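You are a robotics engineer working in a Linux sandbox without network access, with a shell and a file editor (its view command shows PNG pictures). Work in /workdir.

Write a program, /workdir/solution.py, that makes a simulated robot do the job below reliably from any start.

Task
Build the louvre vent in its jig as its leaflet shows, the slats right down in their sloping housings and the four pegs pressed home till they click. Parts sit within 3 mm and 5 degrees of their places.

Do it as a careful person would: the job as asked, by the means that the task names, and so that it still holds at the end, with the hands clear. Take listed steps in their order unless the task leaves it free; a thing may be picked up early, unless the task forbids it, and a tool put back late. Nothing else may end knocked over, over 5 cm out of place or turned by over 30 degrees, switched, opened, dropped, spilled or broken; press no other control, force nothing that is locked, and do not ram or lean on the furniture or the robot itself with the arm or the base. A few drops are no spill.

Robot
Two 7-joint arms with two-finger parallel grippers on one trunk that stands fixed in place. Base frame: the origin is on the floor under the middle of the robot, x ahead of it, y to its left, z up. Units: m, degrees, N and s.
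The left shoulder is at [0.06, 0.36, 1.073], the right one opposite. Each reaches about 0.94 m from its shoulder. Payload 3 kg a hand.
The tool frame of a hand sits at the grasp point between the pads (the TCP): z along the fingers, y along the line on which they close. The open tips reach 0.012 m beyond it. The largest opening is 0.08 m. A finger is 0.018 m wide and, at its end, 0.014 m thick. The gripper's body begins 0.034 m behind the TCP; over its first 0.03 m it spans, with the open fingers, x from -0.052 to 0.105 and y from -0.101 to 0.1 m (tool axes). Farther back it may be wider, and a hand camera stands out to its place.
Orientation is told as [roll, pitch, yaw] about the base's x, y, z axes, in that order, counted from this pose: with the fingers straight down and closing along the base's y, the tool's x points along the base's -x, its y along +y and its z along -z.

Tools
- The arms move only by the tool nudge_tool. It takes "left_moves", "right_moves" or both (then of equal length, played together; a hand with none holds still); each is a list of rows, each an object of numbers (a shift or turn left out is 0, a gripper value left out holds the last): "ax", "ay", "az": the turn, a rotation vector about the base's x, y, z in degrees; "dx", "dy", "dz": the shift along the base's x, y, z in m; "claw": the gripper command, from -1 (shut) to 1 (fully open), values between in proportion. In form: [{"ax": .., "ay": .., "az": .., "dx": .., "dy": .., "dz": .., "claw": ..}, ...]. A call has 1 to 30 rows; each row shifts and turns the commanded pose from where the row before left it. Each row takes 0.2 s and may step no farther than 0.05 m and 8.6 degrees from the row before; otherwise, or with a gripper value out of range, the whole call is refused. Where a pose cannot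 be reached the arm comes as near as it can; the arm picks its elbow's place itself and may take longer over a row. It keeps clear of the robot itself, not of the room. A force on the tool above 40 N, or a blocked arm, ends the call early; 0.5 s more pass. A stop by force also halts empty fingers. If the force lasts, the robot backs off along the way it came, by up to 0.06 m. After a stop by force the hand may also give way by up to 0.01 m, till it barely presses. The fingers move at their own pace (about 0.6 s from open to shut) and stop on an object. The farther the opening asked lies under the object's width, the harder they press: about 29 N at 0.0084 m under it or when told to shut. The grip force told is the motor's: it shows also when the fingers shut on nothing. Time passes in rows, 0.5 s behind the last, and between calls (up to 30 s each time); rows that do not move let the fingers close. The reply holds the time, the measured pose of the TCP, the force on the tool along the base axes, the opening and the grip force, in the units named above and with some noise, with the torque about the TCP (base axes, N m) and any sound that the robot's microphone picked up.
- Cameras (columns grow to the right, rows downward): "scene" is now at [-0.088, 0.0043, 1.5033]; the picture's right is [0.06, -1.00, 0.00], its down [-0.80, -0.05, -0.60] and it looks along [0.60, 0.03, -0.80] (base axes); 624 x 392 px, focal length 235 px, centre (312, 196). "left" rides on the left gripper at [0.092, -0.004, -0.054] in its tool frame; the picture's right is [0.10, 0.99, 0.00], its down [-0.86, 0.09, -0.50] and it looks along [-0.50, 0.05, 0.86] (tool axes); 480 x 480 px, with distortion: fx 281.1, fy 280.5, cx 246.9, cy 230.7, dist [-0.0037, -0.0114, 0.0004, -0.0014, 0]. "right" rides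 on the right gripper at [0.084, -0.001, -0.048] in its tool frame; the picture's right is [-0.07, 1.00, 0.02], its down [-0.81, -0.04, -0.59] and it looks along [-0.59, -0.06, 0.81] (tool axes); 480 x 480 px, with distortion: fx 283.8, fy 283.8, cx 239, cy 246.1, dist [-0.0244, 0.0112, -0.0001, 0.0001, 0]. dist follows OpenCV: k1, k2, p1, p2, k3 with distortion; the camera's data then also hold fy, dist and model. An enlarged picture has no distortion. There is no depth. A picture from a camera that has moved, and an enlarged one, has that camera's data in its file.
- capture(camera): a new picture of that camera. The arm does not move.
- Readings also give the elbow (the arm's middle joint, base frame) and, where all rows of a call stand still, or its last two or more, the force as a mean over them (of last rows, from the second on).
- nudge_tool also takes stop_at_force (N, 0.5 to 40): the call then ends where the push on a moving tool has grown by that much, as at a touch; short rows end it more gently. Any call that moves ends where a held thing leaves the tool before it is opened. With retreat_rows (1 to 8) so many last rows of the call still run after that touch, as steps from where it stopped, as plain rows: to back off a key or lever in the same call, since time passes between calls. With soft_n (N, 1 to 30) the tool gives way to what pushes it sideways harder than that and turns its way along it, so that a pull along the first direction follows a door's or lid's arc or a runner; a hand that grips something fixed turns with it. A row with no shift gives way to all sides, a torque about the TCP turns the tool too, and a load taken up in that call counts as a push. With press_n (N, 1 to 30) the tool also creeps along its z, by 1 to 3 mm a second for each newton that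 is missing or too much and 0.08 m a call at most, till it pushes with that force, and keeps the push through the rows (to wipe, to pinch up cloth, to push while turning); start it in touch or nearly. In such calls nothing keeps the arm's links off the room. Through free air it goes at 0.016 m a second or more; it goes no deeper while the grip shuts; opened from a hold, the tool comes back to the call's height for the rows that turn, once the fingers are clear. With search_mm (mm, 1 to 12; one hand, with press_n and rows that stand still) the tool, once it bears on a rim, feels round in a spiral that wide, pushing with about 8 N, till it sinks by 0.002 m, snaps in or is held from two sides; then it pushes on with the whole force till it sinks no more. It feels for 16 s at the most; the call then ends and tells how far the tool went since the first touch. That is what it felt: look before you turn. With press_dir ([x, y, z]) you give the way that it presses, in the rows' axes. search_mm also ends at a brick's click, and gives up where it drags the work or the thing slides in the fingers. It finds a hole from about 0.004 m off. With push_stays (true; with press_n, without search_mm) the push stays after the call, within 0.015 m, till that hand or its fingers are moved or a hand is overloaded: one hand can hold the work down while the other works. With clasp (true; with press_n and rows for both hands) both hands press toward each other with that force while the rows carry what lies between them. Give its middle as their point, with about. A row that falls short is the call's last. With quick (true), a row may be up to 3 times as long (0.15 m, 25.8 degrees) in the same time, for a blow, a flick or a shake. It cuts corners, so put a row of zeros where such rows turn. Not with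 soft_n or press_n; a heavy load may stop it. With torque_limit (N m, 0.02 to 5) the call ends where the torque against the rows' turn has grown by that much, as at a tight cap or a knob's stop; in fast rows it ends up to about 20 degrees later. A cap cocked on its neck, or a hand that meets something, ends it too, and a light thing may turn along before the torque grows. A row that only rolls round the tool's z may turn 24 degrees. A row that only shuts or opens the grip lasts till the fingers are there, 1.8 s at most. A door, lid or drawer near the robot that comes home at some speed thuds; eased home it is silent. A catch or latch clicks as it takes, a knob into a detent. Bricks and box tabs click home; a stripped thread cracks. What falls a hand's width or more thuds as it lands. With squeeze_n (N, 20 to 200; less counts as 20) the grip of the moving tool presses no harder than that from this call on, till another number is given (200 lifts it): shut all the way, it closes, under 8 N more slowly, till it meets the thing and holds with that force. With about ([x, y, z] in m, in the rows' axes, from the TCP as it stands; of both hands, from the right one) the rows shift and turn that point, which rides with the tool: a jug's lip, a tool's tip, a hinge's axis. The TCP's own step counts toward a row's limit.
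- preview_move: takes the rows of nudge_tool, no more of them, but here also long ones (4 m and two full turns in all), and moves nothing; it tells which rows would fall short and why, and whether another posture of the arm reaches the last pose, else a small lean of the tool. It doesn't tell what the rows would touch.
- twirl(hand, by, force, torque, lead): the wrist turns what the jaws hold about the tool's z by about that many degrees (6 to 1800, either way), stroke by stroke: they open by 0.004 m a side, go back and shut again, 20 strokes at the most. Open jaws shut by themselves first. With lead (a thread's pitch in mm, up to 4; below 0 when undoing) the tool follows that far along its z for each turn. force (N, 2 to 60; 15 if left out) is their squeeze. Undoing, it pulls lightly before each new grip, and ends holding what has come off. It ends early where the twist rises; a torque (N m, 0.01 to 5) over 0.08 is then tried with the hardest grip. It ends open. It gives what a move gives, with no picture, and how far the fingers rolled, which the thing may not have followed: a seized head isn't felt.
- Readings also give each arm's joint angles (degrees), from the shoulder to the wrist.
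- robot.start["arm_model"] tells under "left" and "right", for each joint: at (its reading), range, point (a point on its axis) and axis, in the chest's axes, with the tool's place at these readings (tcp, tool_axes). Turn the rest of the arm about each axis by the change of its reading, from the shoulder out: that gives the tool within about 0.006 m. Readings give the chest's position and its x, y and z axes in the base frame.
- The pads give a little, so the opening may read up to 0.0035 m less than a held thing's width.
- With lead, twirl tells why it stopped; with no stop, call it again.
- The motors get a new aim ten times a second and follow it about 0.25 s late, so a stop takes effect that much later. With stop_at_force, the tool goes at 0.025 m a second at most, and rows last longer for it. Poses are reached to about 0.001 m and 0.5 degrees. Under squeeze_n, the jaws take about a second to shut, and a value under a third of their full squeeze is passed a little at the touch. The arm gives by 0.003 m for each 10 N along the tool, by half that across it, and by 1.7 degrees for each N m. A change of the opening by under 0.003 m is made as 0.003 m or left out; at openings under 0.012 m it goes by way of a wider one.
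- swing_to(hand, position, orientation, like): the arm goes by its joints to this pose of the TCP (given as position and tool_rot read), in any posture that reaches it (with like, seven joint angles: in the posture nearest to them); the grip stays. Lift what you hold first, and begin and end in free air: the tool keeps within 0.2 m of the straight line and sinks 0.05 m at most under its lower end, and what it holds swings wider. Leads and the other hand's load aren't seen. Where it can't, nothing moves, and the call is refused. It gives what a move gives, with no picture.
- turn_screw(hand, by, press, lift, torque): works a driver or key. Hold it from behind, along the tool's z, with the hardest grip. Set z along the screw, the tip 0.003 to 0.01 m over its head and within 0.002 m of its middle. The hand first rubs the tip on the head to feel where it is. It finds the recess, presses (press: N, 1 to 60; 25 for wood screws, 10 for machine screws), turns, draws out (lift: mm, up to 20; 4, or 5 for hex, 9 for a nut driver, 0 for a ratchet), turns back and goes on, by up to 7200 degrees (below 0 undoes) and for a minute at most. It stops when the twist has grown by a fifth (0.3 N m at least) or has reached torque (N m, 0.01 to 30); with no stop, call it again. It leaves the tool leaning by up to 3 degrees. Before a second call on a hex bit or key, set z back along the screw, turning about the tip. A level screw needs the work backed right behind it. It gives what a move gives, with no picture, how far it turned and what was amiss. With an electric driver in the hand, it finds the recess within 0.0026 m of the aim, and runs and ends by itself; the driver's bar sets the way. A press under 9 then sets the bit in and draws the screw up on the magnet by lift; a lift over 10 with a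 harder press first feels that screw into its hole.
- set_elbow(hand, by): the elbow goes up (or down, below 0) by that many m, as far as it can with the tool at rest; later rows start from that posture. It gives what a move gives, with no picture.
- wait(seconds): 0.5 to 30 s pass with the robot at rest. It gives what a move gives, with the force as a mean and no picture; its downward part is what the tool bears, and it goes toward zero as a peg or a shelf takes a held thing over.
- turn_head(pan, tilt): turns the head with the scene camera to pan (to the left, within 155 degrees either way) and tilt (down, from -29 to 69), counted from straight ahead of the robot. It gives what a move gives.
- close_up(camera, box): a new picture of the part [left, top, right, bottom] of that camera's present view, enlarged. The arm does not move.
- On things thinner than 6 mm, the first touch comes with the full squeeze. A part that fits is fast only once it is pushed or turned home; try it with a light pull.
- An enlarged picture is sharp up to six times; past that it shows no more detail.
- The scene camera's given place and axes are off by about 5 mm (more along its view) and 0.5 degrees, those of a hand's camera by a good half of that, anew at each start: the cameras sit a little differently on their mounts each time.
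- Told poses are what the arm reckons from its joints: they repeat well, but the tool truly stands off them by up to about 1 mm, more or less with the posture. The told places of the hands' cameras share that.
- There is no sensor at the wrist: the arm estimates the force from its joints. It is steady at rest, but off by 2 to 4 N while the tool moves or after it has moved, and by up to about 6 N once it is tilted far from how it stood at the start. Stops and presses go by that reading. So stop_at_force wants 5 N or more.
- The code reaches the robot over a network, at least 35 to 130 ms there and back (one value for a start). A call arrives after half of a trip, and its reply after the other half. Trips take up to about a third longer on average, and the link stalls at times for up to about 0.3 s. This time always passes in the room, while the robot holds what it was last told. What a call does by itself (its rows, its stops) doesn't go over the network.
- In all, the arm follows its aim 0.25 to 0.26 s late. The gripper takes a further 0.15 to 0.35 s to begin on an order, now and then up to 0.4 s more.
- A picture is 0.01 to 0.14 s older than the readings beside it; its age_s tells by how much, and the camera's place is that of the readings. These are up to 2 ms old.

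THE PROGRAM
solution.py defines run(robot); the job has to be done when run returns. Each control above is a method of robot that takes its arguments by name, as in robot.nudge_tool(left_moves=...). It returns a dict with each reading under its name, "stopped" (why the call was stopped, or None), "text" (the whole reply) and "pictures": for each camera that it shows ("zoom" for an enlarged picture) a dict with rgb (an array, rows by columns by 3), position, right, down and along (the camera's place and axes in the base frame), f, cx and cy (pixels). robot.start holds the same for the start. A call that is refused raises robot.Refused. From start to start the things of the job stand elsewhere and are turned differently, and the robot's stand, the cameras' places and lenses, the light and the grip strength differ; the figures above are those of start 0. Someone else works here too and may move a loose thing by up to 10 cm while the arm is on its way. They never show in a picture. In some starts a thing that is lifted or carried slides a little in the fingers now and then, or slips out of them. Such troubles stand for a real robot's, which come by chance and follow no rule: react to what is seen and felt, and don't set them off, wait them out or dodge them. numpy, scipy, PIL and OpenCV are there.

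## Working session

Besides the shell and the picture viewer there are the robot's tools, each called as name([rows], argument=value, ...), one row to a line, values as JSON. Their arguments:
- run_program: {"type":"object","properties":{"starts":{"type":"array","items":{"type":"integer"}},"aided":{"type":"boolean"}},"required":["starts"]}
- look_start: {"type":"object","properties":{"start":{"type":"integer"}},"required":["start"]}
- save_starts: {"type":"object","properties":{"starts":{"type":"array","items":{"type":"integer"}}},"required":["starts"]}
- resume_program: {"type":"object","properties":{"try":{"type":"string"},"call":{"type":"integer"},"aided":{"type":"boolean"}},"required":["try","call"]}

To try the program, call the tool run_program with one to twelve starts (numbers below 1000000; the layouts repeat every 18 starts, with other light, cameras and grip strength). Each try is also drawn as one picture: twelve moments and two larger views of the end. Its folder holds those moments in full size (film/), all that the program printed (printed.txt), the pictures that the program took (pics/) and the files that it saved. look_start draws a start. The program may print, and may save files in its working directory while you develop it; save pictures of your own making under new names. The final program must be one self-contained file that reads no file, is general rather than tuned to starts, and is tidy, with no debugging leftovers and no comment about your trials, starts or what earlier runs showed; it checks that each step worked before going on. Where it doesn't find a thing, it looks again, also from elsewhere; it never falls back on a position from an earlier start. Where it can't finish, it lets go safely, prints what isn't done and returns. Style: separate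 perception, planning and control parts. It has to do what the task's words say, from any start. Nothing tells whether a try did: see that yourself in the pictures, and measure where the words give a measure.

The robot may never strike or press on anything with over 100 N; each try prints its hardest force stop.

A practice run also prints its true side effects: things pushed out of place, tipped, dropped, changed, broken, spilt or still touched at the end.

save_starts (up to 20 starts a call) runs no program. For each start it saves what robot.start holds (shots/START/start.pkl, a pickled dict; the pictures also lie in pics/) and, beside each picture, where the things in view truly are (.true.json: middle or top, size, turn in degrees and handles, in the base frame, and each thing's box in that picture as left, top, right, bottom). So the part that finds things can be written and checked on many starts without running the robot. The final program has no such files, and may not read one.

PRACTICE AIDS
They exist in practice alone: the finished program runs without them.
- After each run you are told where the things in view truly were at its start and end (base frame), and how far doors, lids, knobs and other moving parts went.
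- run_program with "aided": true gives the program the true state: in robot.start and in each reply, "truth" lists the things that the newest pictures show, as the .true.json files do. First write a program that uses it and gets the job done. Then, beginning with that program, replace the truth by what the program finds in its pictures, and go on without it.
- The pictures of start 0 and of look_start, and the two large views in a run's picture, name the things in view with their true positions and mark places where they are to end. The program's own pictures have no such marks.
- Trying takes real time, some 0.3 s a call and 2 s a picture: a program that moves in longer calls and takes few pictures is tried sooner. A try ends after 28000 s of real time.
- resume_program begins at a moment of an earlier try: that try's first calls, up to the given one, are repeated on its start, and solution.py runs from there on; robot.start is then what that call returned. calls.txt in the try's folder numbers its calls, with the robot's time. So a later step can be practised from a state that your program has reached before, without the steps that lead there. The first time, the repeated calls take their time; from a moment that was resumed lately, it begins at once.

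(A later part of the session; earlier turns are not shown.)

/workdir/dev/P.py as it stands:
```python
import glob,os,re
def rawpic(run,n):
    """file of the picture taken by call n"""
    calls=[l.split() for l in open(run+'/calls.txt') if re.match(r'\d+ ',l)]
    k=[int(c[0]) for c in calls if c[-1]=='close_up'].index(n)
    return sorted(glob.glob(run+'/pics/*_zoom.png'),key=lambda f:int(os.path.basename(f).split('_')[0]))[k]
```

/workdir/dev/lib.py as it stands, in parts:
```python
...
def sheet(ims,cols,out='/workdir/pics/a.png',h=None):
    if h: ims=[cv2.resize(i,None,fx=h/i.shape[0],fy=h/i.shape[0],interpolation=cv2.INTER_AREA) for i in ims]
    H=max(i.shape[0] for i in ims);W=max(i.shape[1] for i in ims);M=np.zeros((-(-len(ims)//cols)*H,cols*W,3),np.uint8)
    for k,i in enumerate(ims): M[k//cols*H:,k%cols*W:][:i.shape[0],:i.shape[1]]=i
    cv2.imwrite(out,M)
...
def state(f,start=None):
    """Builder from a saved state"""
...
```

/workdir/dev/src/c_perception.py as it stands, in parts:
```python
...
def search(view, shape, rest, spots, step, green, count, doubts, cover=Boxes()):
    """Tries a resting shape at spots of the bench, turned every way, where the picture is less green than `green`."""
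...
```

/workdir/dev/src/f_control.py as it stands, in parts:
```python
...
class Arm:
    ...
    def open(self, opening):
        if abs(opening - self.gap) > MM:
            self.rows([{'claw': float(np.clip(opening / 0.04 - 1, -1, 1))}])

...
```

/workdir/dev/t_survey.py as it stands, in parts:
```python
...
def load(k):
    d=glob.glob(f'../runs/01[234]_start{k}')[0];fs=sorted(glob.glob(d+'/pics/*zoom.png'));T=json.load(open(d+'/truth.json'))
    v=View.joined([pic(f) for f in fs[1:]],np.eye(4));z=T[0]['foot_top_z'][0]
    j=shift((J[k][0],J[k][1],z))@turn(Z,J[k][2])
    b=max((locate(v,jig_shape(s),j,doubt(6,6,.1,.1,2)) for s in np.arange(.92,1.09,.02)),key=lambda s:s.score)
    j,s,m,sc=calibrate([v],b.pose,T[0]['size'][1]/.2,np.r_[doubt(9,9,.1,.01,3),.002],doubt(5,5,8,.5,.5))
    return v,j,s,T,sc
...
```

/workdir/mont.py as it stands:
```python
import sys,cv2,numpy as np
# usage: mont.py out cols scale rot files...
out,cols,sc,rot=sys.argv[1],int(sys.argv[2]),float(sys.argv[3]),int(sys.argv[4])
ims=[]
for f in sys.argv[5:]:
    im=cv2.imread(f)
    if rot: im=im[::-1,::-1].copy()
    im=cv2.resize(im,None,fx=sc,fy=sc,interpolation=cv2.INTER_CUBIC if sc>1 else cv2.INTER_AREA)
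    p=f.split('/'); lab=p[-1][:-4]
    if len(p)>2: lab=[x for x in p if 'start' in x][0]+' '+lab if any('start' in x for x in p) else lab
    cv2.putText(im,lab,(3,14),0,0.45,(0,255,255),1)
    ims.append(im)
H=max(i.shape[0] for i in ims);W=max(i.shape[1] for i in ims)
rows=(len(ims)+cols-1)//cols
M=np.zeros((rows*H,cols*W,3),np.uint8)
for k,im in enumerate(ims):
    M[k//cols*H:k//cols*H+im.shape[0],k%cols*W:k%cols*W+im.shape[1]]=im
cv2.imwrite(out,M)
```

run_program(starts=[6,13,2,4,8], aided=true)

```text
start 6: the program ran to its end; ended at 815 s after 662 calls; force stops 0; side effects: none; picture: runs/019_start6/film.png
truly, at the start (base frame, m): left stile middle [0.413, 0.106, 0.736], turned -26.0 degrees; lapped rail middle [0.4, -0.08, 0.736], turned 11.0 degrees; right stile middle [0.308, 0.181, 0.736], turned 0.0 degrees; lapped rail middle [0.622, -0.091, 0.736], turned 4.0 degrees; cedar slat middle [0.793, 0.052, 0.739], turned -4.0 degrees; cedar slat middle [0.801, 0.112, 0.739], turned -6.0 degrees; cedar slat middle [0.799, 0.139, 0.739], turned -4.0 degrees; cedar slat middle [0.801, 0.183, 0.739], turned -4.0 degrees; oak peg middle [0.741, 0.021, 0.721], turned 163.0 degrees; oak peg middle [0.786, -0.064, 0.721], turned 79.0 degrees; oak peg middle [0.819, -0.107, 0.721], turned 32.0 degrees; oak peg middle [0.856, -0.056, 0.721], turned -148.0 degrees; louvre vent leaflet middle [0.595, 0.32, 0.849], turned -4.0 degrees; manifold leaflet middle [0.609, 0.542, 0.849], turned 176.0 degrees
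truly, at the end (base frame, m): left stile middle [0.51, 0.106, 0.748], turned -4.0 degrees; lapped rail middle [0.574, 0.012, 0.748], turned -4.0 degrees; right stile middle [0.65, 0.098, 0.748], turned -4.0 degrees; lapped rail middle [0.586, 0.193, 0.748], turned -3.0 degrees; cedar slat middle [0.584, 0.152, 0.751], turned -3.0 degrees; cedar slat middle [0.581, 0.119, 0.751], turned -3.0 degrees; cedar slat middle [0.579, 0.085, 0.75], turned -3.0 degrees; cedar slat middle [0.577, 0.052, 0.75], turned 177.0 degrees; oak peg middle [0.741, 0.021, 0.721], turned 163.0 degrees; oak peg middle [0.516, 0.197, 0.757], turned -154.0 degrees; oak peg middle [0.656, 0.189, 0.757], turned -62.0 degrees; oak peg middle [0.856, -0.056, 0.721], turned -148.0 degrees
Trying again: the slat 1 does not go in.
Trying again: the left arm was stopped on its way: stopped (left hand): the held thing left the tool; the commanded pose is now the measured one.
Trying again: there is no way to bring a part to the front right peg.
Trying again: there is no way to bring a part to the front right peg.
Trying again: there is no way to bring a part to the front right peg.
Trying again: there is no way to bring a part to the front right peg.
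Trying again: there is no way to bring a part to the front right peg.
Trying again: there is no way to bring a part to the front right peg.
Trying again: there is no way to bring a part to the front right peg.
Trying again: there is no way to bring a part to the front right peg.
Trying again: there is no way to bring a part to the front right peg.
Trying again: there is no way to bring a part to the front right peg.
Trying again: there is no way to bring a part to the front right peg.
Trying again: there is no way to bring a part to the front right peg.
Stopped: there is no way to bring a part to the front right peg.
Not done: front right peg, front left peg.

start 13: the program ran to its end; ended at 988 s after 741 calls; force stops 0; side effects: none; picture: runs/019_start13/film.png
truly, at the start (base frame, m): left stile middle [0.394, 0.278, 0.736], turned -11.0 degrees; lapped rail middle [0.462, 0.01, 0.736], turned -29.0 degrees; right stile middle [0.46, 0.165, 0.736], turned -32.0 degrees; lapped rail middle [0.644, -0.031, 0.736], turned -9.0 degrees; cedar slat middle [0.827, 0.1, 0.74], turned -7.0 degrees; cedar slat middle [0.827, 0.131, 0.74], turned -7.0 degrees; cedar slat middle [0.837, 0.19, 0.74], turned -7.0 degrees; cedar slat middle [0.846, 0.218, 0.74], turned -6.0 degrees; oak peg middle [0.645, 0.006, 0.721], turned -11.0 degrees; oak peg middle [0.703, 0.01, 0.721], turned -96.0 degrees; oak peg middle [0.847, -0.033, 0.721], turned 14.0 degrees; oak peg middle [0.8, -0.001, 0.721], turned 14.0 degrees; louvre vent leaflet middle [0.643, 0.381, 0.841], turned -7.0 degrees; manifold leaflet middle [0.669, 0.602, 0.841], turned 173.0 degrees
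truly, at the end (base frame, m): left stile middle [0.545, 0.172, 0.749], turned -7.0 degrees; lapped rail middle [0.608, 0.07, 0.749], turned -7.0 degrees; right stile middle [0.69, 0.155, 0.749], turned -7.0 degrees; lapped rail middle [0.629, 0.257, 0.749], turned -7.0 degrees; cedar slat middle [0.62, 0.181, 0.752], turned -6.0 degrees; cedar slat middle [0.623, 0.215, 0.752], turned -6.0 degrees; cedar slat middle [0.615, 0.146, 0.752], turned -6.0 degrees; cedar slat middle [0.611, 0.111, 0.752], turned -6.0 degrees; oak peg middle [0.701, 0.249, 0.758], turned -141.0 degrees; oak peg middle [0.68, 0.062, 0.758], turned 117.0 degrees; oak peg middle [0.556, 0.265, 0.758], turned -116.0 degrees; oak peg middle [0.799, 0.001, 0.721], turned 84.0 degrees
Trying again: the front right peg does not go in.
Trying again: the right arm was stopped on its way: stopped (right hand): the held thing left the tool; the commanded pose is now the measured one.
Trying again: the right arm was stopped on its way: stopped (right hand): the held thing left the tool; the commanded pose is now the measured one.
Trying again: there is no way to bring a part to the front left peg.
Trying again: there is no way to bring a part to the front left peg.
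Trying again: there is no way to bring a part to the front left peg.
Trying again: there is no way to bring a part to the front left peg.
Trying again: there is no way to bring a part to the front left peg.
Trying again: there is no way to bring a part to the front left peg.
Trying again: there is no way to bring a part to the front left peg.
Trying again: there is no way to bring a part to the front left peg.
Trying again: there is no way to bring a part to the front left peg.
Stopped: there is no way to bring a part to the front left peg.
Not done: front left peg.

start 2: the program ran to its end; ended at 1308 s after 848 calls; force stops 0; side effects: none; picture: runs/019_start2/film.png
truly, at the start (base frame, m): left stile middle [0.438, 0.181, 0.739], turned -175.0 degrees; lapped rail middle [0.398, 0.015, 0.739], turned -176.0 degrees; right stile middle [0.602, 0.052, 0.739], turned -86.0 degrees; lapped rail middle [0.354, 0.155, 0.739], turned -87.0 degrees; cedar slat middle [0.788, 0.177, 0.738], turned 3.0 degrees; cedar slat middle [0.776, 0.25, 0.743], turned 8.0 degrees; cedar slat middle [0.77, 0.294, 0.743], turned 8.0 degrees; cedar slat middle [0.764, 0.338, 0.743], turned 8.0 degrees; oak peg middle [0.737, 0.019, 0.725], turned -128.0 degrees; oak peg middle [0.749, 0.103, 0.725], turned -123.0 degrees; oak peg middle [0.901, 0.2, 0.725], turned -125.0 degrees; oak peg middle [0.836, 0.084, 0.725], turned -137.0 degrees; louvre vent leaflet middle [0.534, 0.43, 0.854], turned 8.0 degrees; manifold leaflet middle [0.505, 0.651, 0.854], turned -172.0 degrees
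truly, at the end (base frame, m): left stile middle [0.493, 0.204, 0.752], turned 8.0 degrees; lapped rail middle [0.551, 0.305, 0.752], turned -172.0 degrees; right stile middle [0.634, 0.224, 0.752], turned 8.0 degrees; lapped rail middle [0.576, 0.122, 0.752], turned 8.0 degrees; cedar slat middle [0.566, 0.197, 0.755], turned 8.0 degrees; cedar slat middle [0.556, 0.264, 0.755], turned 8.0 degrees; cedar slat middle [0.561, 0.23, 0.755], turned 8.0 degrees; cedar slat middle [0.57, 0.163, 0.755], turned 8.0 degrees; oak peg middle [0.622, 0.315, 0.761], turned 4.0 degrees; oak peg middle [0.749, 0.103, 0.725], turned -123.0 degrees; oak peg middle [0.501, 0.328, 0.739], turned 92.0 degrees; oak peg middle [0.487, 0.304, 0.788], turned -50.0 degrees
Trying again: the back left peg is not seen in its seat.
Trying again: the peg is not where it was seen.
Trying again: the peg is not where it was seen.
Trying again: the back left peg does not go in.
Trying again: the back left peg is not seen in its seat.
Trying again: there is no way to bring a part to the back left peg.
Trying again: there is no way to bring a part to the back left peg.
Trying again: there is no way to bring a part to the back left peg.
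Trying again: there is no way to bring a part to the back left peg.
Trying again: there is no way to bring a part to the back left peg.
Trying again: there is no way to bring a part to the back left peg.
Trying again: there is no way to bring a part to the back left peg.
Stopped: there is no way to bring a part to the back left peg.
Not done: back left peg, front right peg, front left peg.

start 4: the program ran to its end; ended at 940 s after 650 calls; force stops 0; side effects: none; picture: runs/019_start4/film.png
truly, at the start (base frame, m): left stile middle [0.378, 0.127, 0.738], turned -9.0 degrees; lapped rail middle [0.448, -0.069, 0.738], turned 174.0 degrees; right stile middle [0.279, 0.167, 0.738], turned -166.0 degrees; lapped rail middle [0.446, 0.05, 0.738], turned 90.0 degrees; cedar slat middle [0.784, 0.06, 0.737], turned -1.0 degrees; cedar slat middle [0.782, 0.122, 0.742], turned -2.0 degrees; cedar slat middle [0.783, 0.164, 0.742], turned -2.0 degrees; cedar slat middle [0.781, 0.191, 0.742], turned -1.0 degrees; oak peg middle [0.615, -0.068, 0.724], turned -38.0 degrees; oak peg middle [0.721, 0.01, 0.745], turned 127.0 degrees; oak peg middle [0.696, -0.081, 0.724], turned -56.0 degrees; oak peg middle [0.816, -0.024, 0.724], turned -141.0 degrees; louvre vent leaflet middle [0.572, 0.338, 0.853], turned -2.0 degrees; manifold leaflet middle [0.579, 0.56, 0.853], turned 178.0 degrees
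truly, at the end (base frame, m): left stile middle [0.499, 0.121, 0.75], turned -2.0 degrees; lapped rail middle [0.569, 0.206, 0.75], turned 178.0 degrees; right stile middle [0.634, 0.118, 0.75], turned -2.0 degrees; lapped rail middle [0.564, 0.033, 0.75], turned 178.0 degrees; cedar slat middle [0.567, 0.135, 0.753], turned -2.0 degrees; cedar slat middle [0.567, 0.167, 0.753], turned -2.0 degrees; cedar slat middle [0.566, 0.103, 0.752], turned -2.0 degrees; cedar slat middle [0.565, 0.071, 0.752], turned 178.0 degrees; oak peg middle [0.721, 0.01, 0.745], turned 127.0 degrees; oak peg middle [0.417, 0.236, 0.725], turned -45.0 degrees; oak peg middle [0.816, -0.024, 0.724], turned -141.0 degrees; louvre vent leaflet middle [0.572, 0.338, 0.853], turned -2.0 degrees
Trying again: the back left peg is not seen in its seat.
Trying again: the peg is not where it was seen.
Trying again: the peg is not where it was seen.
Trying again: the peg is not where it was seen.
Trying again: there is no way to bring a part to the back left peg.
Trying again: the peg is not where it was seen.
Trying again: the right arm finds no free way.
Trying again: there is no way to bring a part to the back left peg.
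Trying again: the peg is not where it was seen.
Trying again: there is no way to bring a part to the back left peg.
Trying again: there is no way to bring a part to the back left peg.
Trying again: there is no way to bring a part to the back left peg.
Stopped: there is no way to bring a part to the back left peg.
Not done: back left peg, front right peg, front left peg.

start 8: the program ran to its end; ended at 511 s after 396 calls; force stops 0; side effects: none; picture: runs/019_start8/film.png
truly, at the start (base frame, m): left stile middle [0.521, -0.013, 0.741], turned -47.0 degrees; lapped rail middle [0.476, -0.107, 0.741], turned 44.0 degrees; right stile middle [0.535, 0.135, 0.741], turned 146.0 degrees; lapped rail middle [0.588, -0.214, 0.741], turned -46.0 degrees; cedar slat middle [0.779, -0.284, 0.744], turned -48.0 degrees; cedar slat middle [0.812, -0.248, 0.744], turned -57.0 degrees; cedar slat middle [0.84, -0.229, 0.744], turned -48.0 degrees; cedar slat middle [0.87, -0.202, 0.744], turned -48.0 degrees; oak peg middle [0.614, -0.377, 0.727], turned -111.0 degrees; oak peg middle [0.868, -0.402, 0.727], turned -100.0 degrees; oak peg middle [0.714, -0.462, 0.727], turned -177.0 degrees; oak peg middle [0.761, -0.417, 0.727], turned -117.0 degrees
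truly, at the end (base frame, m): left stile middle [0.615, -0.054, 0.752], turned -48.0 degrees; lapped rail middle [0.476, -0.107, 0.741], turned 44.0 degrees; right stile middle [0.703, -0.152, 0.752], turned -48.0 degrees; lapped rail middle [0.509, 0.017, 0.741], turned -3.0 degrees; cedar slat middle [0.693, -0.071, 0.754], turned -48.0 degrees; cedar slat middle [0.67, -0.092, 0.754], turned -48.0 degrees; cedar slat middle [0.648, -0.114, 0.754], turned 132.0 degrees; cedar slat middle [0.87, -0.202, 0.744], turned -48.0 degrees; oak peg middle [0.614, -0.377, 0.727], turned -111.0 degrees; oak peg middle [0.868, -0.402, 0.727], turned -100.0 degrees; oak peg middle [0.714, -0.462, 0.727], turned -177.0 degrees; oak peg middle [0.761, -0.417, 0.727], turned -117.0 degrees
Trying again: the slat did not come up freely.
Trying again: the right arm was stopped on its way: stopped (right hand): the held thing left the tool; the commanded pose is now the measured one.
Trying again: the slat did not come up freely.
Trying again: the slat did not come to rest on the stiles.
Trying again: there is no way to bring a part to the slat 1.
Trying again: there is no way to bring a part to the slat 1.
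Trying again: there is no way to bring a part to the slat 1.
Trying again: there is no way to bring a part to the slat 1.
Trying again: there is no way to bring a part to the slat 1.
Trying again: there is no way to bring a part to the slat 1.
Stopped: there is no way to bring a part to the slat 1.
Not done: slat 1, back rail, front rail, back right peg, back left peg, front right peg, front left peg.
```

```bash
cd /workdir; for s in 6 13 8; do W=130 dev/L $s 'PLAN|held thing|thud|refused|swing off' | tail -n +2 | grep -B1 -E 'held thing|thud|refused|swing off' | grep -v '^--' | sed 's/cost.*grip/grip/'; echo; done; grep -h -A2 click runs/019_start13/log.txt | head -8 | cut -c1-150;  grep -h pressed runs/019*/log.txt | tr '\n' ';'
```

```text
#287 PLAN 0s left slat [-0.19 -0.03] -> slat 1 grip [-34 0 17] tilts [12 41] rise 3
   #376 swing_to ft hand): the held thing left the tool; the commanded pose  []
#376 SETBACK the left arm was stopped on its way: stopped (left hand): the held thing left the tool; the commanded pose is now the
#384 PLAN 0s left slat [-0.23 0.02] -> slat 1 grip [-34 0 18] tilts [12 41] rise 3
   #396 swing_to was refused: it found no way there; nothing moved

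#450 PLAN 0s right peg [0.25 -0.17] -> back left peg grip [-12 0 22] tilts [43 42] rise 19
   #452 swing off [22 63 4 77 20 -4 -186] [21 63 4 78 9 -4 -176]
#591 PLAN 0s right peg [-0.19 -0.18] -> front right peg grip [-8 0 21] tilts [30 55] rise 19
   #602 swing_to ght hand): the held thing left the tool; the commanded pose []
   #602 swing off [19 44 15 90 19 69 -56] [25 38 13 102 12 59 -36]
#602 SETBACK the right arm was stopped on its way: stopped (right hand): the held thing left the tool; the commanded pose is now t
#628 PLAN 0s right peg [-0.19 -0.18] -> front right peg grip [-8 0 21] tilts [30 55] rise 19
   #639 swing_to ght hand): the held thing left the tool; the commanded pose []
#639 SETBACK the right arm was stopped on its way: stopped (right hand): the held thing left the tool; the commanded pose is now t

#191 PLAN 1s right slat [0.21 0.02] -> slat 3 grip [-21 0 15] tilts [0 40] rise 22
   #203 swing_to ght hand): the held thing left the tool; the commanded pose []
#203 SETBACK the right arm was stopped on its way: stopped (right hand): the held thing left the tool; the commanded pose is now t
#277 PLAN 1s right slat [0.21 0.05] -> slat 2 grip [11 0 16] tilts [12 41] rise 8
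   #292 swing off [-39 50 49 132 -20 -9 56] [-39 50 50 133 -14 -8 50]

  pressed 0.37 [-8.5, 2.6, 29.8] 0;  pressed 0.37 [-8.7, 2.8, 30.1] 0;  pressed 0.37 [-8.7, 3.0, 30.0] 0;  pressed 0.59 [-6.1, -3.5, 24.0] 0;  pressed 0.49 [-7.8, -5.8, 29.8] 0;  pressed 0.39 [-7.9, -6.0, 29.8] 0;  pressed 14.55 [-4.2, -4.5, 30.2] 0;  pressed 0.85 [-9.9, -6.2, 26.7] 0;  pressed 0.65 [-11.3, -7.2, 29.8] 0;  pressed 0.66 [-9.9, 1.0, 29.7] 0;  pressed 0.46 [-9.9, 0.8, 29.5] 0;  pressed 0.46 [-10.0, 0.7, 29.4] 0;  pressed 1.02 [-9.1, 4.1, 29.9] 0;  pressed 1.02 [-9.0, 3.7, 29.7] 0;  pressed 0.92 [-9.1, 3.7, 29.8] 0;  pressed 0.95 [-5.6, 1.2, 29.3] 0;  pressed 0.95 [-5.6, 1.2, 29.5] 0;  pressed 0.95 [-6.6, 1.2, 31.5] 0;  pressed 1.51 [-8.4, -8.9, 31.6] 0;  pressed 1.51 [-6.3, -7.9, 30.9] 0;  pressed 1.41 [-5.8, -7.2, 29.2] 0;
```

```bash
cd /workdir && W=100 dev/L 13 'inspect.*peg' | head -3; cat > solution.py <<'EOF'
def run(robot):
    base=None
    def go(rows,**k):
        nonlocal base
        r=robot.nudge_tool(right_moves=rows,**k)
        L=r['text'].split('\n'); base=base or {l.split(':')[0] for l in L}
        print(r['right_position'],r['right_wrist_force'],[l[:200] for l in L if l.split(':')[0] not in base])
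    go([{'claw':-1}])
    go([{'dz':-.003}]*14,stop_at_force=8)
    go([{}]*12,press_n=30)
    go([{}]*12,press_n=30)
    go([{'dz':-.0005}]*8)
    go([{'dz':.005}]*8)
EOF
```

```text
/workdir/runs/019_start13
 #440 inspect back right peg [59 77] out 24.91 [0.6 -0.4 24.9 0.6 -0.5 0]
 #450 inspect back right peg [57 85] out 0.34 [0 0.7 -0.3 -0.5 0.3 0]
```

resume_program(try="019_start13", call=440)

```text
start 13: the program ran to its end; ended at 631 s after 6 calls; force stops 0; side effects: none; picture: runs/020_start13/film.png
truly, at the start (base frame, m): left stile middle [0.394, 0.278, 0.736], turned -11.0 degrees; lapped rail middle [0.462, 0.01, 0.736], turned -29.0 degrees; right stile middle [0.46, 0.165, 0.736], turned -32.0 degrees; lapped rail middle [0.644, -0.031, 0.736], turned -9.0 degrees; cedar slat middle [0.827, 0.1, 0.74], turned -7.0 degrees; cedar slat middle [0.827, 0.131, 0.74], turned -7.0 degrees; cedar slat middle [0.837, 0.19, 0.74], turned -7.0 degrees; cedar slat middle [0.846, 0.218, 0.74], turned -6.0 degrees; oak peg middle [0.645, 0.006, 0.721], turned -11.0 degrees; oak peg middle [0.703, 0.01, 0.721], turned -96.0 degrees; oak peg middle [0.847, -0.033, 0.721], turned 14.0 degrees; oak peg middle [0.8, -0.001, 0.721], turned 14.0 degrees; louvre vent leaflet middle [0.643, 0.381, 0.841], turned -7.0 degrees; manifold leaflet middle [0.669, 0.602, 0.841], turned 173.0 degrees
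truly, at the end (base frame, m): left stile middle [0.545, 0.172, 0.749], turned -7.0 degrees; lapped rail middle [0.607, 0.07, 0.749], turned -7.0 degrees; right stile middle [0.691, 0.155, 0.749], turned -7.0 degrees; lapped rail middle [0.629, 0.256, 0.749], turned -7.0 degrees; cedar slat middle [0.62, 0.18, 0.751], turned -7.0 degrees; cedar slat middle [0.623, 0.215, 0.751], turned -7.0 degrees; cedar slat middle [0.615, 0.146, 0.751], turned -7.0 degrees; cedar slat middle [0.611, 0.111, 0.751], turned -7.0 degrees; oak peg middle [0.702, 0.247, 0.783], turned -142.0 degrees; oak peg middle [0.703, 0.01, 0.721], turned -96.0 degrees; oak peg middle [0.847, -0.033, 0.721], turned 14.0 degrees; oak peg middle [0.799, 0.001, 0.721], turned 84.0 degrees; louvre vent leaflet middle [0.643, 0.381, 0.841], turned -7.0 degrees; brass thumbturn middle [0.982, 0.203, 0.735], turned 6.0 degrees; manifold leaflet middle [0.669, 0.602, 0.841], turned 173.0 degrees; brass bathroom bolt middle [0.95, -0.006, 0.737], turned -7.0 degrees
[0.3998, -0.3799, 1.24] [-0.3, 1.3, 2.1] []
[0.3997, -0.38, 1.1981] [-0.2, 1.5, 1.1] []
[0.4, -0.3799, 1.1265] [0.6, 1.9, 1.6] []
[0.3999, -0.3798, 1.056] [-0.1, 0.0, 2.8] []
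[0.3999, -0.3798, 1.0517] [-0.4, 1.2, 2.0] []
[0.3994, -0.3801, 1.0914] [-1.2, 1.9, -0.5] []
```

```bash
cd /workdir && sed -i 's/right_/left_/g' solution.py
```

```text
(no output)
```

resume_program(try="019_start13", call=440)

```text
start 13: the program ran to its end; ended at 630 s after 6 calls; force stops 0; side effects: none; picture: runs/021_start13/film.png
truly, at the start (base frame, m): left stile middle [0.394, 0.278, 0.736], turned -11.0 degrees; lapped rail middle [0.462, 0.01, 0.736], turned -29.0 degrees; right stile middle [0.46, 0.165, 0.736], turned -32.0 degrees; lapped rail middle [0.644, -0.031, 0.736], turned -9.0 degrees; cedar slat middle [0.827, 0.1, 0.74], turned -7.0 degrees; cedar slat middle [0.827, 0.131, 0.74], turned -7.0 degrees; cedar slat middle [0.837, 0.19, 0.74], turned -7.0 degrees; cedar slat middle [0.846, 0.218, 0.74], turned -6.0 degrees; oak peg middle [0.645, 0.006, 0.721], turned -11.0 degrees; oak peg middle [0.703, 0.01, 0.721], turned -96.0 degrees; oak peg middle [0.847, -0.033, 0.721], turned 14.0 degrees; oak peg middle [0.8, -0.001, 0.721], turned 14.0 degrees; louvre vent leaflet middle [0.643, 0.381, 0.841], turned -7.0 degrees; manifold leaflet middle [0.669, 0.602, 0.841], turned 173.0 degrees
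truly, at the end (base frame, m): left stile middle [0.545, 0.172, 0.749], turned -7.0 degrees; lapped rail middle [0.607, 0.07, 0.749], turned -7.0 degrees; right stile middle [0.69, 0.155, 0.749], turned -7.0 degrees; lapped rail middle [0.629, 0.256, 0.749], turned -7.0 degrees; cedar slat middle [0.62, 0.18, 0.752], turned -7.0 degrees; cedar slat middle [0.623, 0.215, 0.752], turned -7.0 degrees; cedar slat middle [0.615, 0.146, 0.752], turned -7.0 degrees; cedar slat middle [0.611, 0.111, 0.751], turned -7.0 degrees; oak peg middle [0.702, 0.248, 0.758], turned -142.0 degrees; oak peg middle [0.703, 0.01, 0.721], turned -96.0 degrees; oak peg middle [0.847, -0.033, 0.721], turned 14.0 degrees; oak peg middle [0.799, 0.001, 0.721], turned 84.0 degrees; louvre vent leaflet middle [0.643, 0.381, 0.841], turned -7.0 degrees; brass thumbturn middle [0.982, 0.203, 0.735], turned 6.0 degrees; brass bathroom bolt middle [0.95, -0.006, 0.737], turned -7.0 degrees; brass lever middle [1.049, 0.149, 0.746], turned -7.0 degrees
[0.7008, 0.2464, 0.8416] [0.3, -0.6, 1.4] []
[0.7016, 0.2468, 0.8125] [-0.7, 0.4, -0.3] ["stopped in row 13 (left hand): the force on the tool changed by as much as was asked; the commanded pose now lies on the row's line, as far along as the tool got"]
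[0.7027, 0.2473, 0.7968] [-8.4, 2.3, 30.6] ['heard: snap']
[0.7029, 0.2473, 0.7968] [-9.5, 4.0, 30.9] []
[0.7029, 0.2474, 0.7967] [-11.0, 4.2, 38.1] []
[0.7003, 0.247, 0.8169] [0.3, 1.2, 0.5] []
```

```bash
cd /workdir
cat > dev/T <<'EOF'
#!/usr/bin/env python3
# T start word n0 n1 : changes of truth (jig frame, mm) for things whose name has word
import json,sys,glob,pickle,os,numpy as np
d=os.path.dirname(sorted(glob.glob('/workdir/runs/*_start%s/truth.jsonl'%sys.argv[1]))[-1]); last=set()
J=np.linalg.inv(pickle.load(open(sorted(glob.glob(d+'/s*.pkl'))[0],'rb'))['jig']); y0=np.degrees(np.arctan2(J[1,0],J[0,0])); o=[]
for l in open(d+'/truth.jsonl'):
    n,t=json.loads(l)
    now={'%s %d %d %d y%d t%d'%(x['name'].split()[-1],*(J@[*x['centre'],1])[:3]*1000,x['yaw']+y0,x.get('tilt',0)) for x in t if sys.argv[2] in x['name']}
    if int(sys.argv[3])<=n<=int(sys.argv[4]) and now-last: o.append('#%d '%n+' & '.join(sorted(now-last)))
    last|=now
print('; '.join(o))
EOF
dev/T 6 slat 372 378; dev/T 13 peg 600 604; dev/T 13 peg 637 641;  W=110 dev/L 8 'PLAN|take |SETB|nudge' | sed 's/cost.*grip/grip/' | sed -n '6,24p'; dev/T 8 slat 128 136;dev/T 8 slat 199 206
```

```text
#374 slat -5 -109 105 y174 t41; #375 slat -135 -66 176 y49 t55; #376 slat -233 18 18 y-46 t0
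#600 peg -189 -180 5 y166 t85; #601 peg -188 -180 75 y166 t85; #602 peg -141 -137 5 y140 t84
#638 peg -189 -179 75 y139 t84; #639 peg -11 -202 5 y155 t85; #640 peg -11 -203 5 y154 t84
#120 PLAN 2s right slat [0.22 -0.03] -> slat 4 grip [-10 0 15] tilts [0 40] rise 8
 #129 take 0.75 [0.4 0.3 0.7 0 0.1 0] gap 7
   #142 nudge_tool row 7 (right hand): F changed by as much as was asked; the  []
#173 PLAN 3s right rail [0.03 -0.13] -> [-0.19 -0.03] grip [0 0 21] tilts [0 0] rise 0
 #183 take 0.95 [-0.7 -0.3 -0.2 0 0.2 0] gap 20.3
   #189 nudge_tool row 7 (right hand): F changed by as much as was asked; the  []
#191 PLAN 1s right slat [0.21 0.02] -> slat 3 grip [-21 0 15] tilts [0 40] rise 22
   #201 nudge_tool row 2 (right hand): F changed by as much as was asked; the  []
 #201 take 0.84 [0.3 0.2 -0.1 0.2 -0.2 -0.1] gap 7
#201 SETBACK the slat did not come up freely
   #202 nudge_tool row 2 (right hand): F changed by as much as was asked; the  []
#203 SETBACK the right arm was stopped on its way: stopped (right hand): the held thing left the tool; the com
#211 PLAN 1s right slat [0.21 0.02] -> slat 3 grip [-9 0 20] tilts [12 42] rise 22
   #221 nudge_tool row 2 (right hand): F changed by as much as was asked; the  []
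 #221 take 0.77 [8.1 2.7 0.1 0 0.2 0.6] gap 7
#221 SETBACK the slat did not come up freely
   #222 nudge_tool row 2 (right hand): F changed by as much as was asked; the  []
#238 PLAN 1s left slat [-0.24 0.02] -> slat 3 grip [0 0 15] tilts [0 40] rise 22
 #247 take 0.92 [-3.4 0 -4.2 0 0.3 -0.1] gap 7
#129 slat 215 -32 93 y0 t0; #130 slat 108 -13 107 y0 t18; #131 slat 0 3 84 y0 t39; #132 slat 0 3 85 y0 t39; #134 slat 1 9 81 y-1 t40; #135 slat 0 8 74 y-1 t40; #136 slat 0 17 65 y0 t40
#200 slat 211 17 23 y-9 t0; #202 slat 210 16 24 y-9 t0; #203 slat 211 17 26 y-9 t2
```

```bash
cd /workdir && for s in 2 4; do W=135 dev/L $s | awk '/PLAN.*back left peg/{p=1} p' | sed '/SETBACK/q' | sed 's/cost.*grip/grip/'; done;  W=135 dev/L 13 | awk '/PLAN.*front right peg/{p=1} p' | head -9 | sed 's/cost.*grip/grip/'
```

```text
#431 PLAN 0s right peg [-0.19 -0.18] -> back left peg grip [-8 0 21] tilts [42 42] rise 19
 #441 take 0.87 [-0.3 0.4 0.5 0.2 0.1 0] gap 13.3
 #445 sight [78 75 85] slid [-0.1 -0.1 0.1 0.4 0 -0.4] drift [1.2 0.7 0.3] at [-0.6 0.2 43.9 -0.1 0.4 0] F [-2 -1 0]
 #449 sight [74 75 78] slid [0.9 0.1 -0.7 0 -0.2 -0.1] drift [1.2 0.8 0.5] at [-0.7 0.2 23 -0.1 -0.3 0] F [-2 -1 1]
 #453 sight [75 70 73] slid [-0.1 -0.1 0.1 0 1.1 0] drift [1.3 1.3 0.5] at [-0.7 -0.1 8.4 -0.2 1 -0.1] F [-2 -1 2]
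 #460 inspect failed [58 76]
#460 SETBACK the back left peg is not seen in its seat
#435 PLAN 0s left peg [0.13 -0.2] -> back left peg grip [-8 0 19] tilts [15 70] rise 18
 #444 take 0.89 [-0.1 0.6 -1.3 0.2 0.2 0] gap 12.5
 #448 sight [75 69 77] slid [-3.9 0.1 3.3 0 8.5 0.1] drift [0 0.4 -0.9] at [4.3 -0.6 40.4 0 -8 0.3] F [0 1 0]
 #452 sight [58 82] slid [-0.5 0.2 -0.5 0 0.5 0.1] drift [-0.1 0.6 0.1] at [-1.2 0.4 42.3 0.1 -0.6 -0.1] F [-2 -2 -1]
 #456 sight [53 88] slid [-0.1 -0.2 0.4 0 0.5 0] drift [-0.3 0.6 -0.5] at [0.2 0.1 21.6 0 -0.3 0.4] F [-1 -1 -1]
   #458 nudge_tool row 6 (left hand): F changed by as much as was asked; the c []
 #460 sight [57 87] slid [-0.2 0 -0.1 0 -1 0.1] drift [-0.2 0.6 -0.5] at [-0.8 -0.1 12.9 0 1.4 -0.1] F [-1 -2 0]
 #465 sight [72 79] slid [-3.4 0.1 2 0 0.8 0] drift [-0.2 0.5 -0.6] at [0.2 -0.2 18.4 -0.3 -0.8 0.2] F [-1 -1 1]
 #469 sight [69 83] slid [-0.3 -0.2 -0.1 0 1.7 0] drift [-0.2 0.7 -0.4] at [0.5 0.1 9 0 -1.5 0.3] F [-2 0 4]
   #470 nudge_tool row 2 (left hand): F changed by as much as was asked; the c []
 #476 inspect failed [71 24]
#476 SETBACK the back left peg is not seen in its seatgrep: /workdir/runs/021_start13/log.txt: No such file or directory
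```

```bash
cd /workdir && rm -rf runs/020_* runs/021_*; dev/T 2 peg 441 460; dev/T 4 peg 444 476; W=135 dev/L 13 | awk '/PLAN.*front right peg/{p=1} p' | head -8 | sed 's/cost.*grip/grip/';  d=runs/019_start2; e=runs/019_start4; python3 mont.py pics/a.png 4 0.8 0 $d/v449.jpg $d/v453.jpg $d/v460.jpg runs/019_start8/v195.jpg $e/v448.jpg $e/v456.jpg $e/v469.jpg runs/019_start8/v215.jpg
```

```text
#441 peg -189 -179 76 y-157 t85; #442 peg -134 -48 106 y-144 t46; #443 peg -71 91 104 y-108 t1; #444 peg -70 91 104 y-108 t1; #446 peg -70 91 93 y-108 t0; #447 peg -70 92 84 y-108 t0; #450 peg -70 92 81 y-108 t1; #451 peg -69 93 69 y-108 t0; #454 peg -70 93 63 y-108 t1; #457 peg -68 90 62 y-99 t7
#444 peg 134 -196 77 y-54 t85; #445 peg 34 -62 107 y-110 t55; #446 peg -68 85 101 y-161 t0; #447 peg -68 86 101 y-161 t0; #449 peg -64 89 123 y-97 t12; #450 peg -63 84 104 y-41 t8; #453 peg -64 84 94 y-41 t9; #454 peg -64 84 83 y-41 t9; #457 peg -64 84 81 y-41 t9; #458 peg -63 85 75 y-41 t10; #461 peg -64 84 93 y-41 t10; #462 peg -64 84 93 y-41 t8; #463 peg -64 84 84 y-41 t8; #466 peg -64 84 85 y-42 t9; #467 peg -64 84 75 y-41 t9 & peg 66 86 40 y-41 t0; #471 peg -147 114 9 y-104 t96; #472 peg -152 112 6 y-43 t84
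#507 PLAN 0s right peg [-0.19 -0.18] -> front right peg grip [-8 0 21] tilts [30 55] rise 19
 #517 take 0.93 [0.2 1 -1 -0.2 0 0] gap 13.6
 #521 sight [83 61 73] slid [-0.4 0.1 0.2 0.1 -0.3 -0.1] drift [-0.1 0.8 -0.4] at [-1.1 0 45.3 0 -0.3 0.1] F [-2 2 3]
 #525 sight [81 59 62] slid [-1.4 0 1.8 0 0 0] drift [-0.6 1.7 -0.3] at [0.8 -0.3 22.8 -0.1 0.1 0.1] F [-1 2 1]
 #529 sight [72 63 56] slid [0.7 -0.2 0.3 0 -5 0.1] drift [-0.2 0.4 0] at [2.6 0.3 8.5 -0.2 -5 0] F [-1 3 4]
 #534 sight [78 67 74] slid [1.3 0.1 -0.4 -0.2 0.4 0.1] drift [-0.1 1 -0.4] at [-1.1 0.8 22.6 0.2 0.5 0.1] F [-2 2 3]
   #536 nudge_tool row 4 (right hand): F changed by as much as was asked; the  []
 #538 sight [75 64 72] slid [0.1 0.2 0 0 0.1 -0.1] drift [-0.1 0.9 -0.3] at [0 -0.4 18.2 -0.3 0.1 0.1] F [0 2 5]
```

View /workdir/pics/a.png

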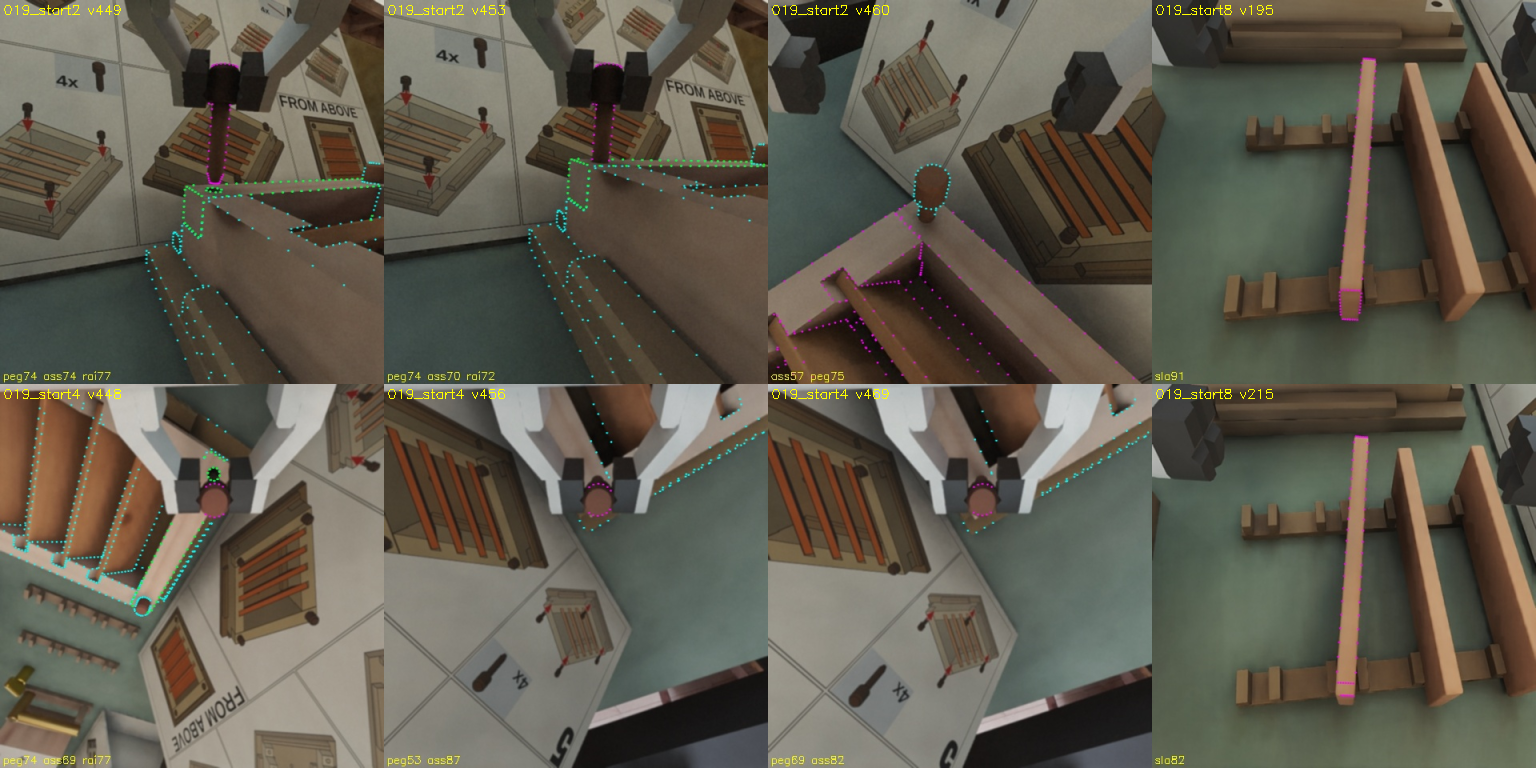

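```bash
cd /workdir && W=125 dev/L 6 | awk '/#287 PLAN/{p=1} p' | head -12; dev/T 6 slat 298 312;  W=125 dev/L 8 | grep -B6 'come to rest' | sed 's/cost.*grip/grip/'; dev/T 8 slat 326 345
```

```text
#287 PLAN 0s left slat [-0.19 -0.03] -> slat 1 cost 3.55 grip [-34 0 17] tilts [12 41] rise 3
 #297 take 0.92 [2.8 1.1 -0.4 0.1 -0.1 0.2] gap 7.5
 #301 sight [64 75 86 84] slid [1.6 0.2 -3.2 0.1 2 0.1] drift [-0.1 0.3 0.1] at [-2.7 0 68.2 -0.2 2.2 -0.4] F [1 1 0]
 #305 level slid [1 -0.2 4.2 -0.1 0 -0.1] gap 7.5
 #308 sight [55 76 89 83] slid [-3.2 -0.1 -0.2 -0.8 0 0.2] drift [0 0.5 -0.1] at [3.5 1.9 46.7 0.9 0.1 0.3] F [1 0 0]
   #310 nudge_tool row 7 (left hand): F changed by as much as was asked; the c []
 #312 sight [66 78 90 83] slid [-0.5 0 0.6 -0.3 2 0] drift [0.1 0.5 -0.1] at [-0.7 0.3 37.3 0.5 1.8 0.1] F [2 1 1]
 #317 level slid [0.3 0.1 1.3 1.1 0.2 -0.3] gap 7.5
 #320 sight [58 78 89 84] slid [-6 0.1 0.4 0.1 -0.3 0.1] drift [0.3 0.1 0.1] at [6.1 1.2 46.6 -0.1 0 -0.1] F [1 -2 -1]
   #322 nudge_tool row 7 (left hand): F changed by as much as was asked; the c []
 #324 sight [41 78 88 82] slid [-0.5 0 0 -0.4 10.8 0.3] drift [0.1 0.4 0.1] at [-3.3 -0.1 32 0.6 10.6 -0.1] F [2 0 2]
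 #329 level slid [2.5 -0.1 4.7 0.3 -0.3 -0.4] gap 7.5
#298 slat -114 -91 120 y55 t39; #299 slat -1 -93 86 y182 t40; #302 slat 0 -84 78 y181 t40; #303 slat 0 -83 70 y181 t40; #304 slat 1 -80 68 y181 t41; #305 slat 0 -85 73 y180 t40; #306 slat 2 -79 74 y180 t40; #309 slat 0 -79 71 y180 t40; #310 slat -2 -75 66 y181 t40; #311 slat -2 -76 66 y181 t40
slat 3 felt 0.1 seen 2.6
#277 PLAN 1s right slat [0.21 0.05] -> slat 2 grip [11 0 16] tilts [12 41] rise 8
 #288 take 0.79 [-0.4 -0.1 0 0 0 -0.1] gap 7
   #292 swing off [-39 50 49 132 -20 -9 56] [-39 50 50 133 -14 -8 50]
 #294 sight [81 79 94 91] slid [0 0.2 6 0 -8.8 0] drift [0.7 0.3 0.8] at [0.5 -0.7 51.6 0 -8.4 0.2] F [5 -3 -1]
 #297 sight [83 77 86 84] slid [-0.5 0 1.3 -0.1 0.2 0.2] drift [0.8 0.3 0.7] at [-0.2 -1.7 57.8 -0.2 0.2 -0.1] F [3 -3 -3]
#300 SETBACK the slat did not come to rest on the stiles
#326 slat -238 20 88 y225 t0; #327 slat -119 -19 105 y201 t16; #328 slat 0 -58 85 y179 t40; #329 slat 0 -59 85 y179 t40; #331 slat 1 -51 79 y180 t40; #332 slat 1 -52 71 y180 t40; #333 slat 0 -45 65 y179 t41; #334 slat 1 -49 70 y179 t40; #335 slat 1 -46 71 y179 t40; #336 slat 0 -45 71 y179 t40; #338 slat 1 -45 68 y179 t40; #339 slat 0 -37 61 y179 t40; #342 slat 1 -20 41 y178 t40; #345 slat 0 -16 33 y179 t40 & slat 0 46 33 y0 t40
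```

```bash
cd /workdir && dev/T 8 slat 288 302; python3 mont.py pics/a.png 4 0.85 0 runs/019_start6/v301.jpg runs/019_start6/v308.jpg runs/019_start8/v294.jpg runs/019_start8/v297.jpg
```

```text
#288 slat 215 49 93 y0 t0; #289 slat 215 48 143 y0 t0; #290 slat 106 -12 134 y-90 t28; #291 slat 0 -58 135 y179 t41; #292 slat 0 -59 85 y180 t41; #293 slat 0 -59 85 y180 t40; #295 slat 0 -64 90 y185 t41; #298 slat 0 -56 84 y185 t41; #299 slat 0 -56 78 y185 t41; #300 slat 1 -43 65 y184 t41; #301 slat 3 -76 102 y184 t41; #302 slat -121 -29 119 y205 t21
```

View /workdir/pics/a.png

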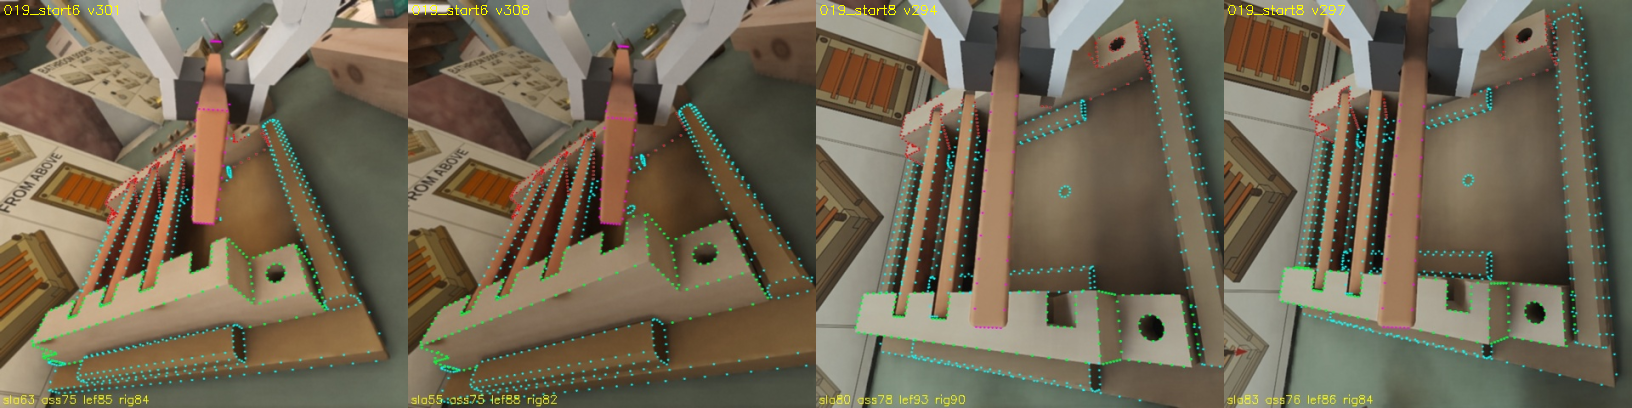

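```bash
cd /workdir && python3 - <<'EOF'
import glob,re,numpy as np
n={}
for f in sorted(glob.glob('runs/01[6-9]*/log.txt')):
    kind=None
    for l in open(f):
        if 'PLAN' in l: kind=re.search(r'(stile|rail|slat|peg)',l).group(1); first=True; n[kind]=n.get(kind,0)+1
        m=re.search(r'sight \[(\d+).*slid (\[.*?\])',l)
        if m and kind in('stile','rail') and first:
            v=np.array(eval(m.group(2))); first=False
            if np.abs(v).max()>1.0: print(f[5:-8],kind,l.split()[0],m.group(1),v)
print(n)
EOF
cd dev; python3 - <<'EOF'
from lib import *
ims=[]
for run,n,(x,y) in (('019_start8',294,(205,330)),('019_start8',294,(220,160)),('019_start6',308,(245,110)),('019_start6',308,(245,210))):
    im=cv2.imread(rawpic('../runs/'+run,n))[::-1,::-1]; s=65
    ims.append(cv2.resize(im[y-s:y+s,x-s:x+s],(325,325),interpolation=cv2.INTER_CUBIC))
sheet(ims,4)
EOF
```

```text
017_start6 rail #316 92 [ 0.3 -0.1  2.4 -0.1 -0.  -0. ]
{'stile': 24, 'slat': 51, 'rail': 17, 'peg': 35}
```

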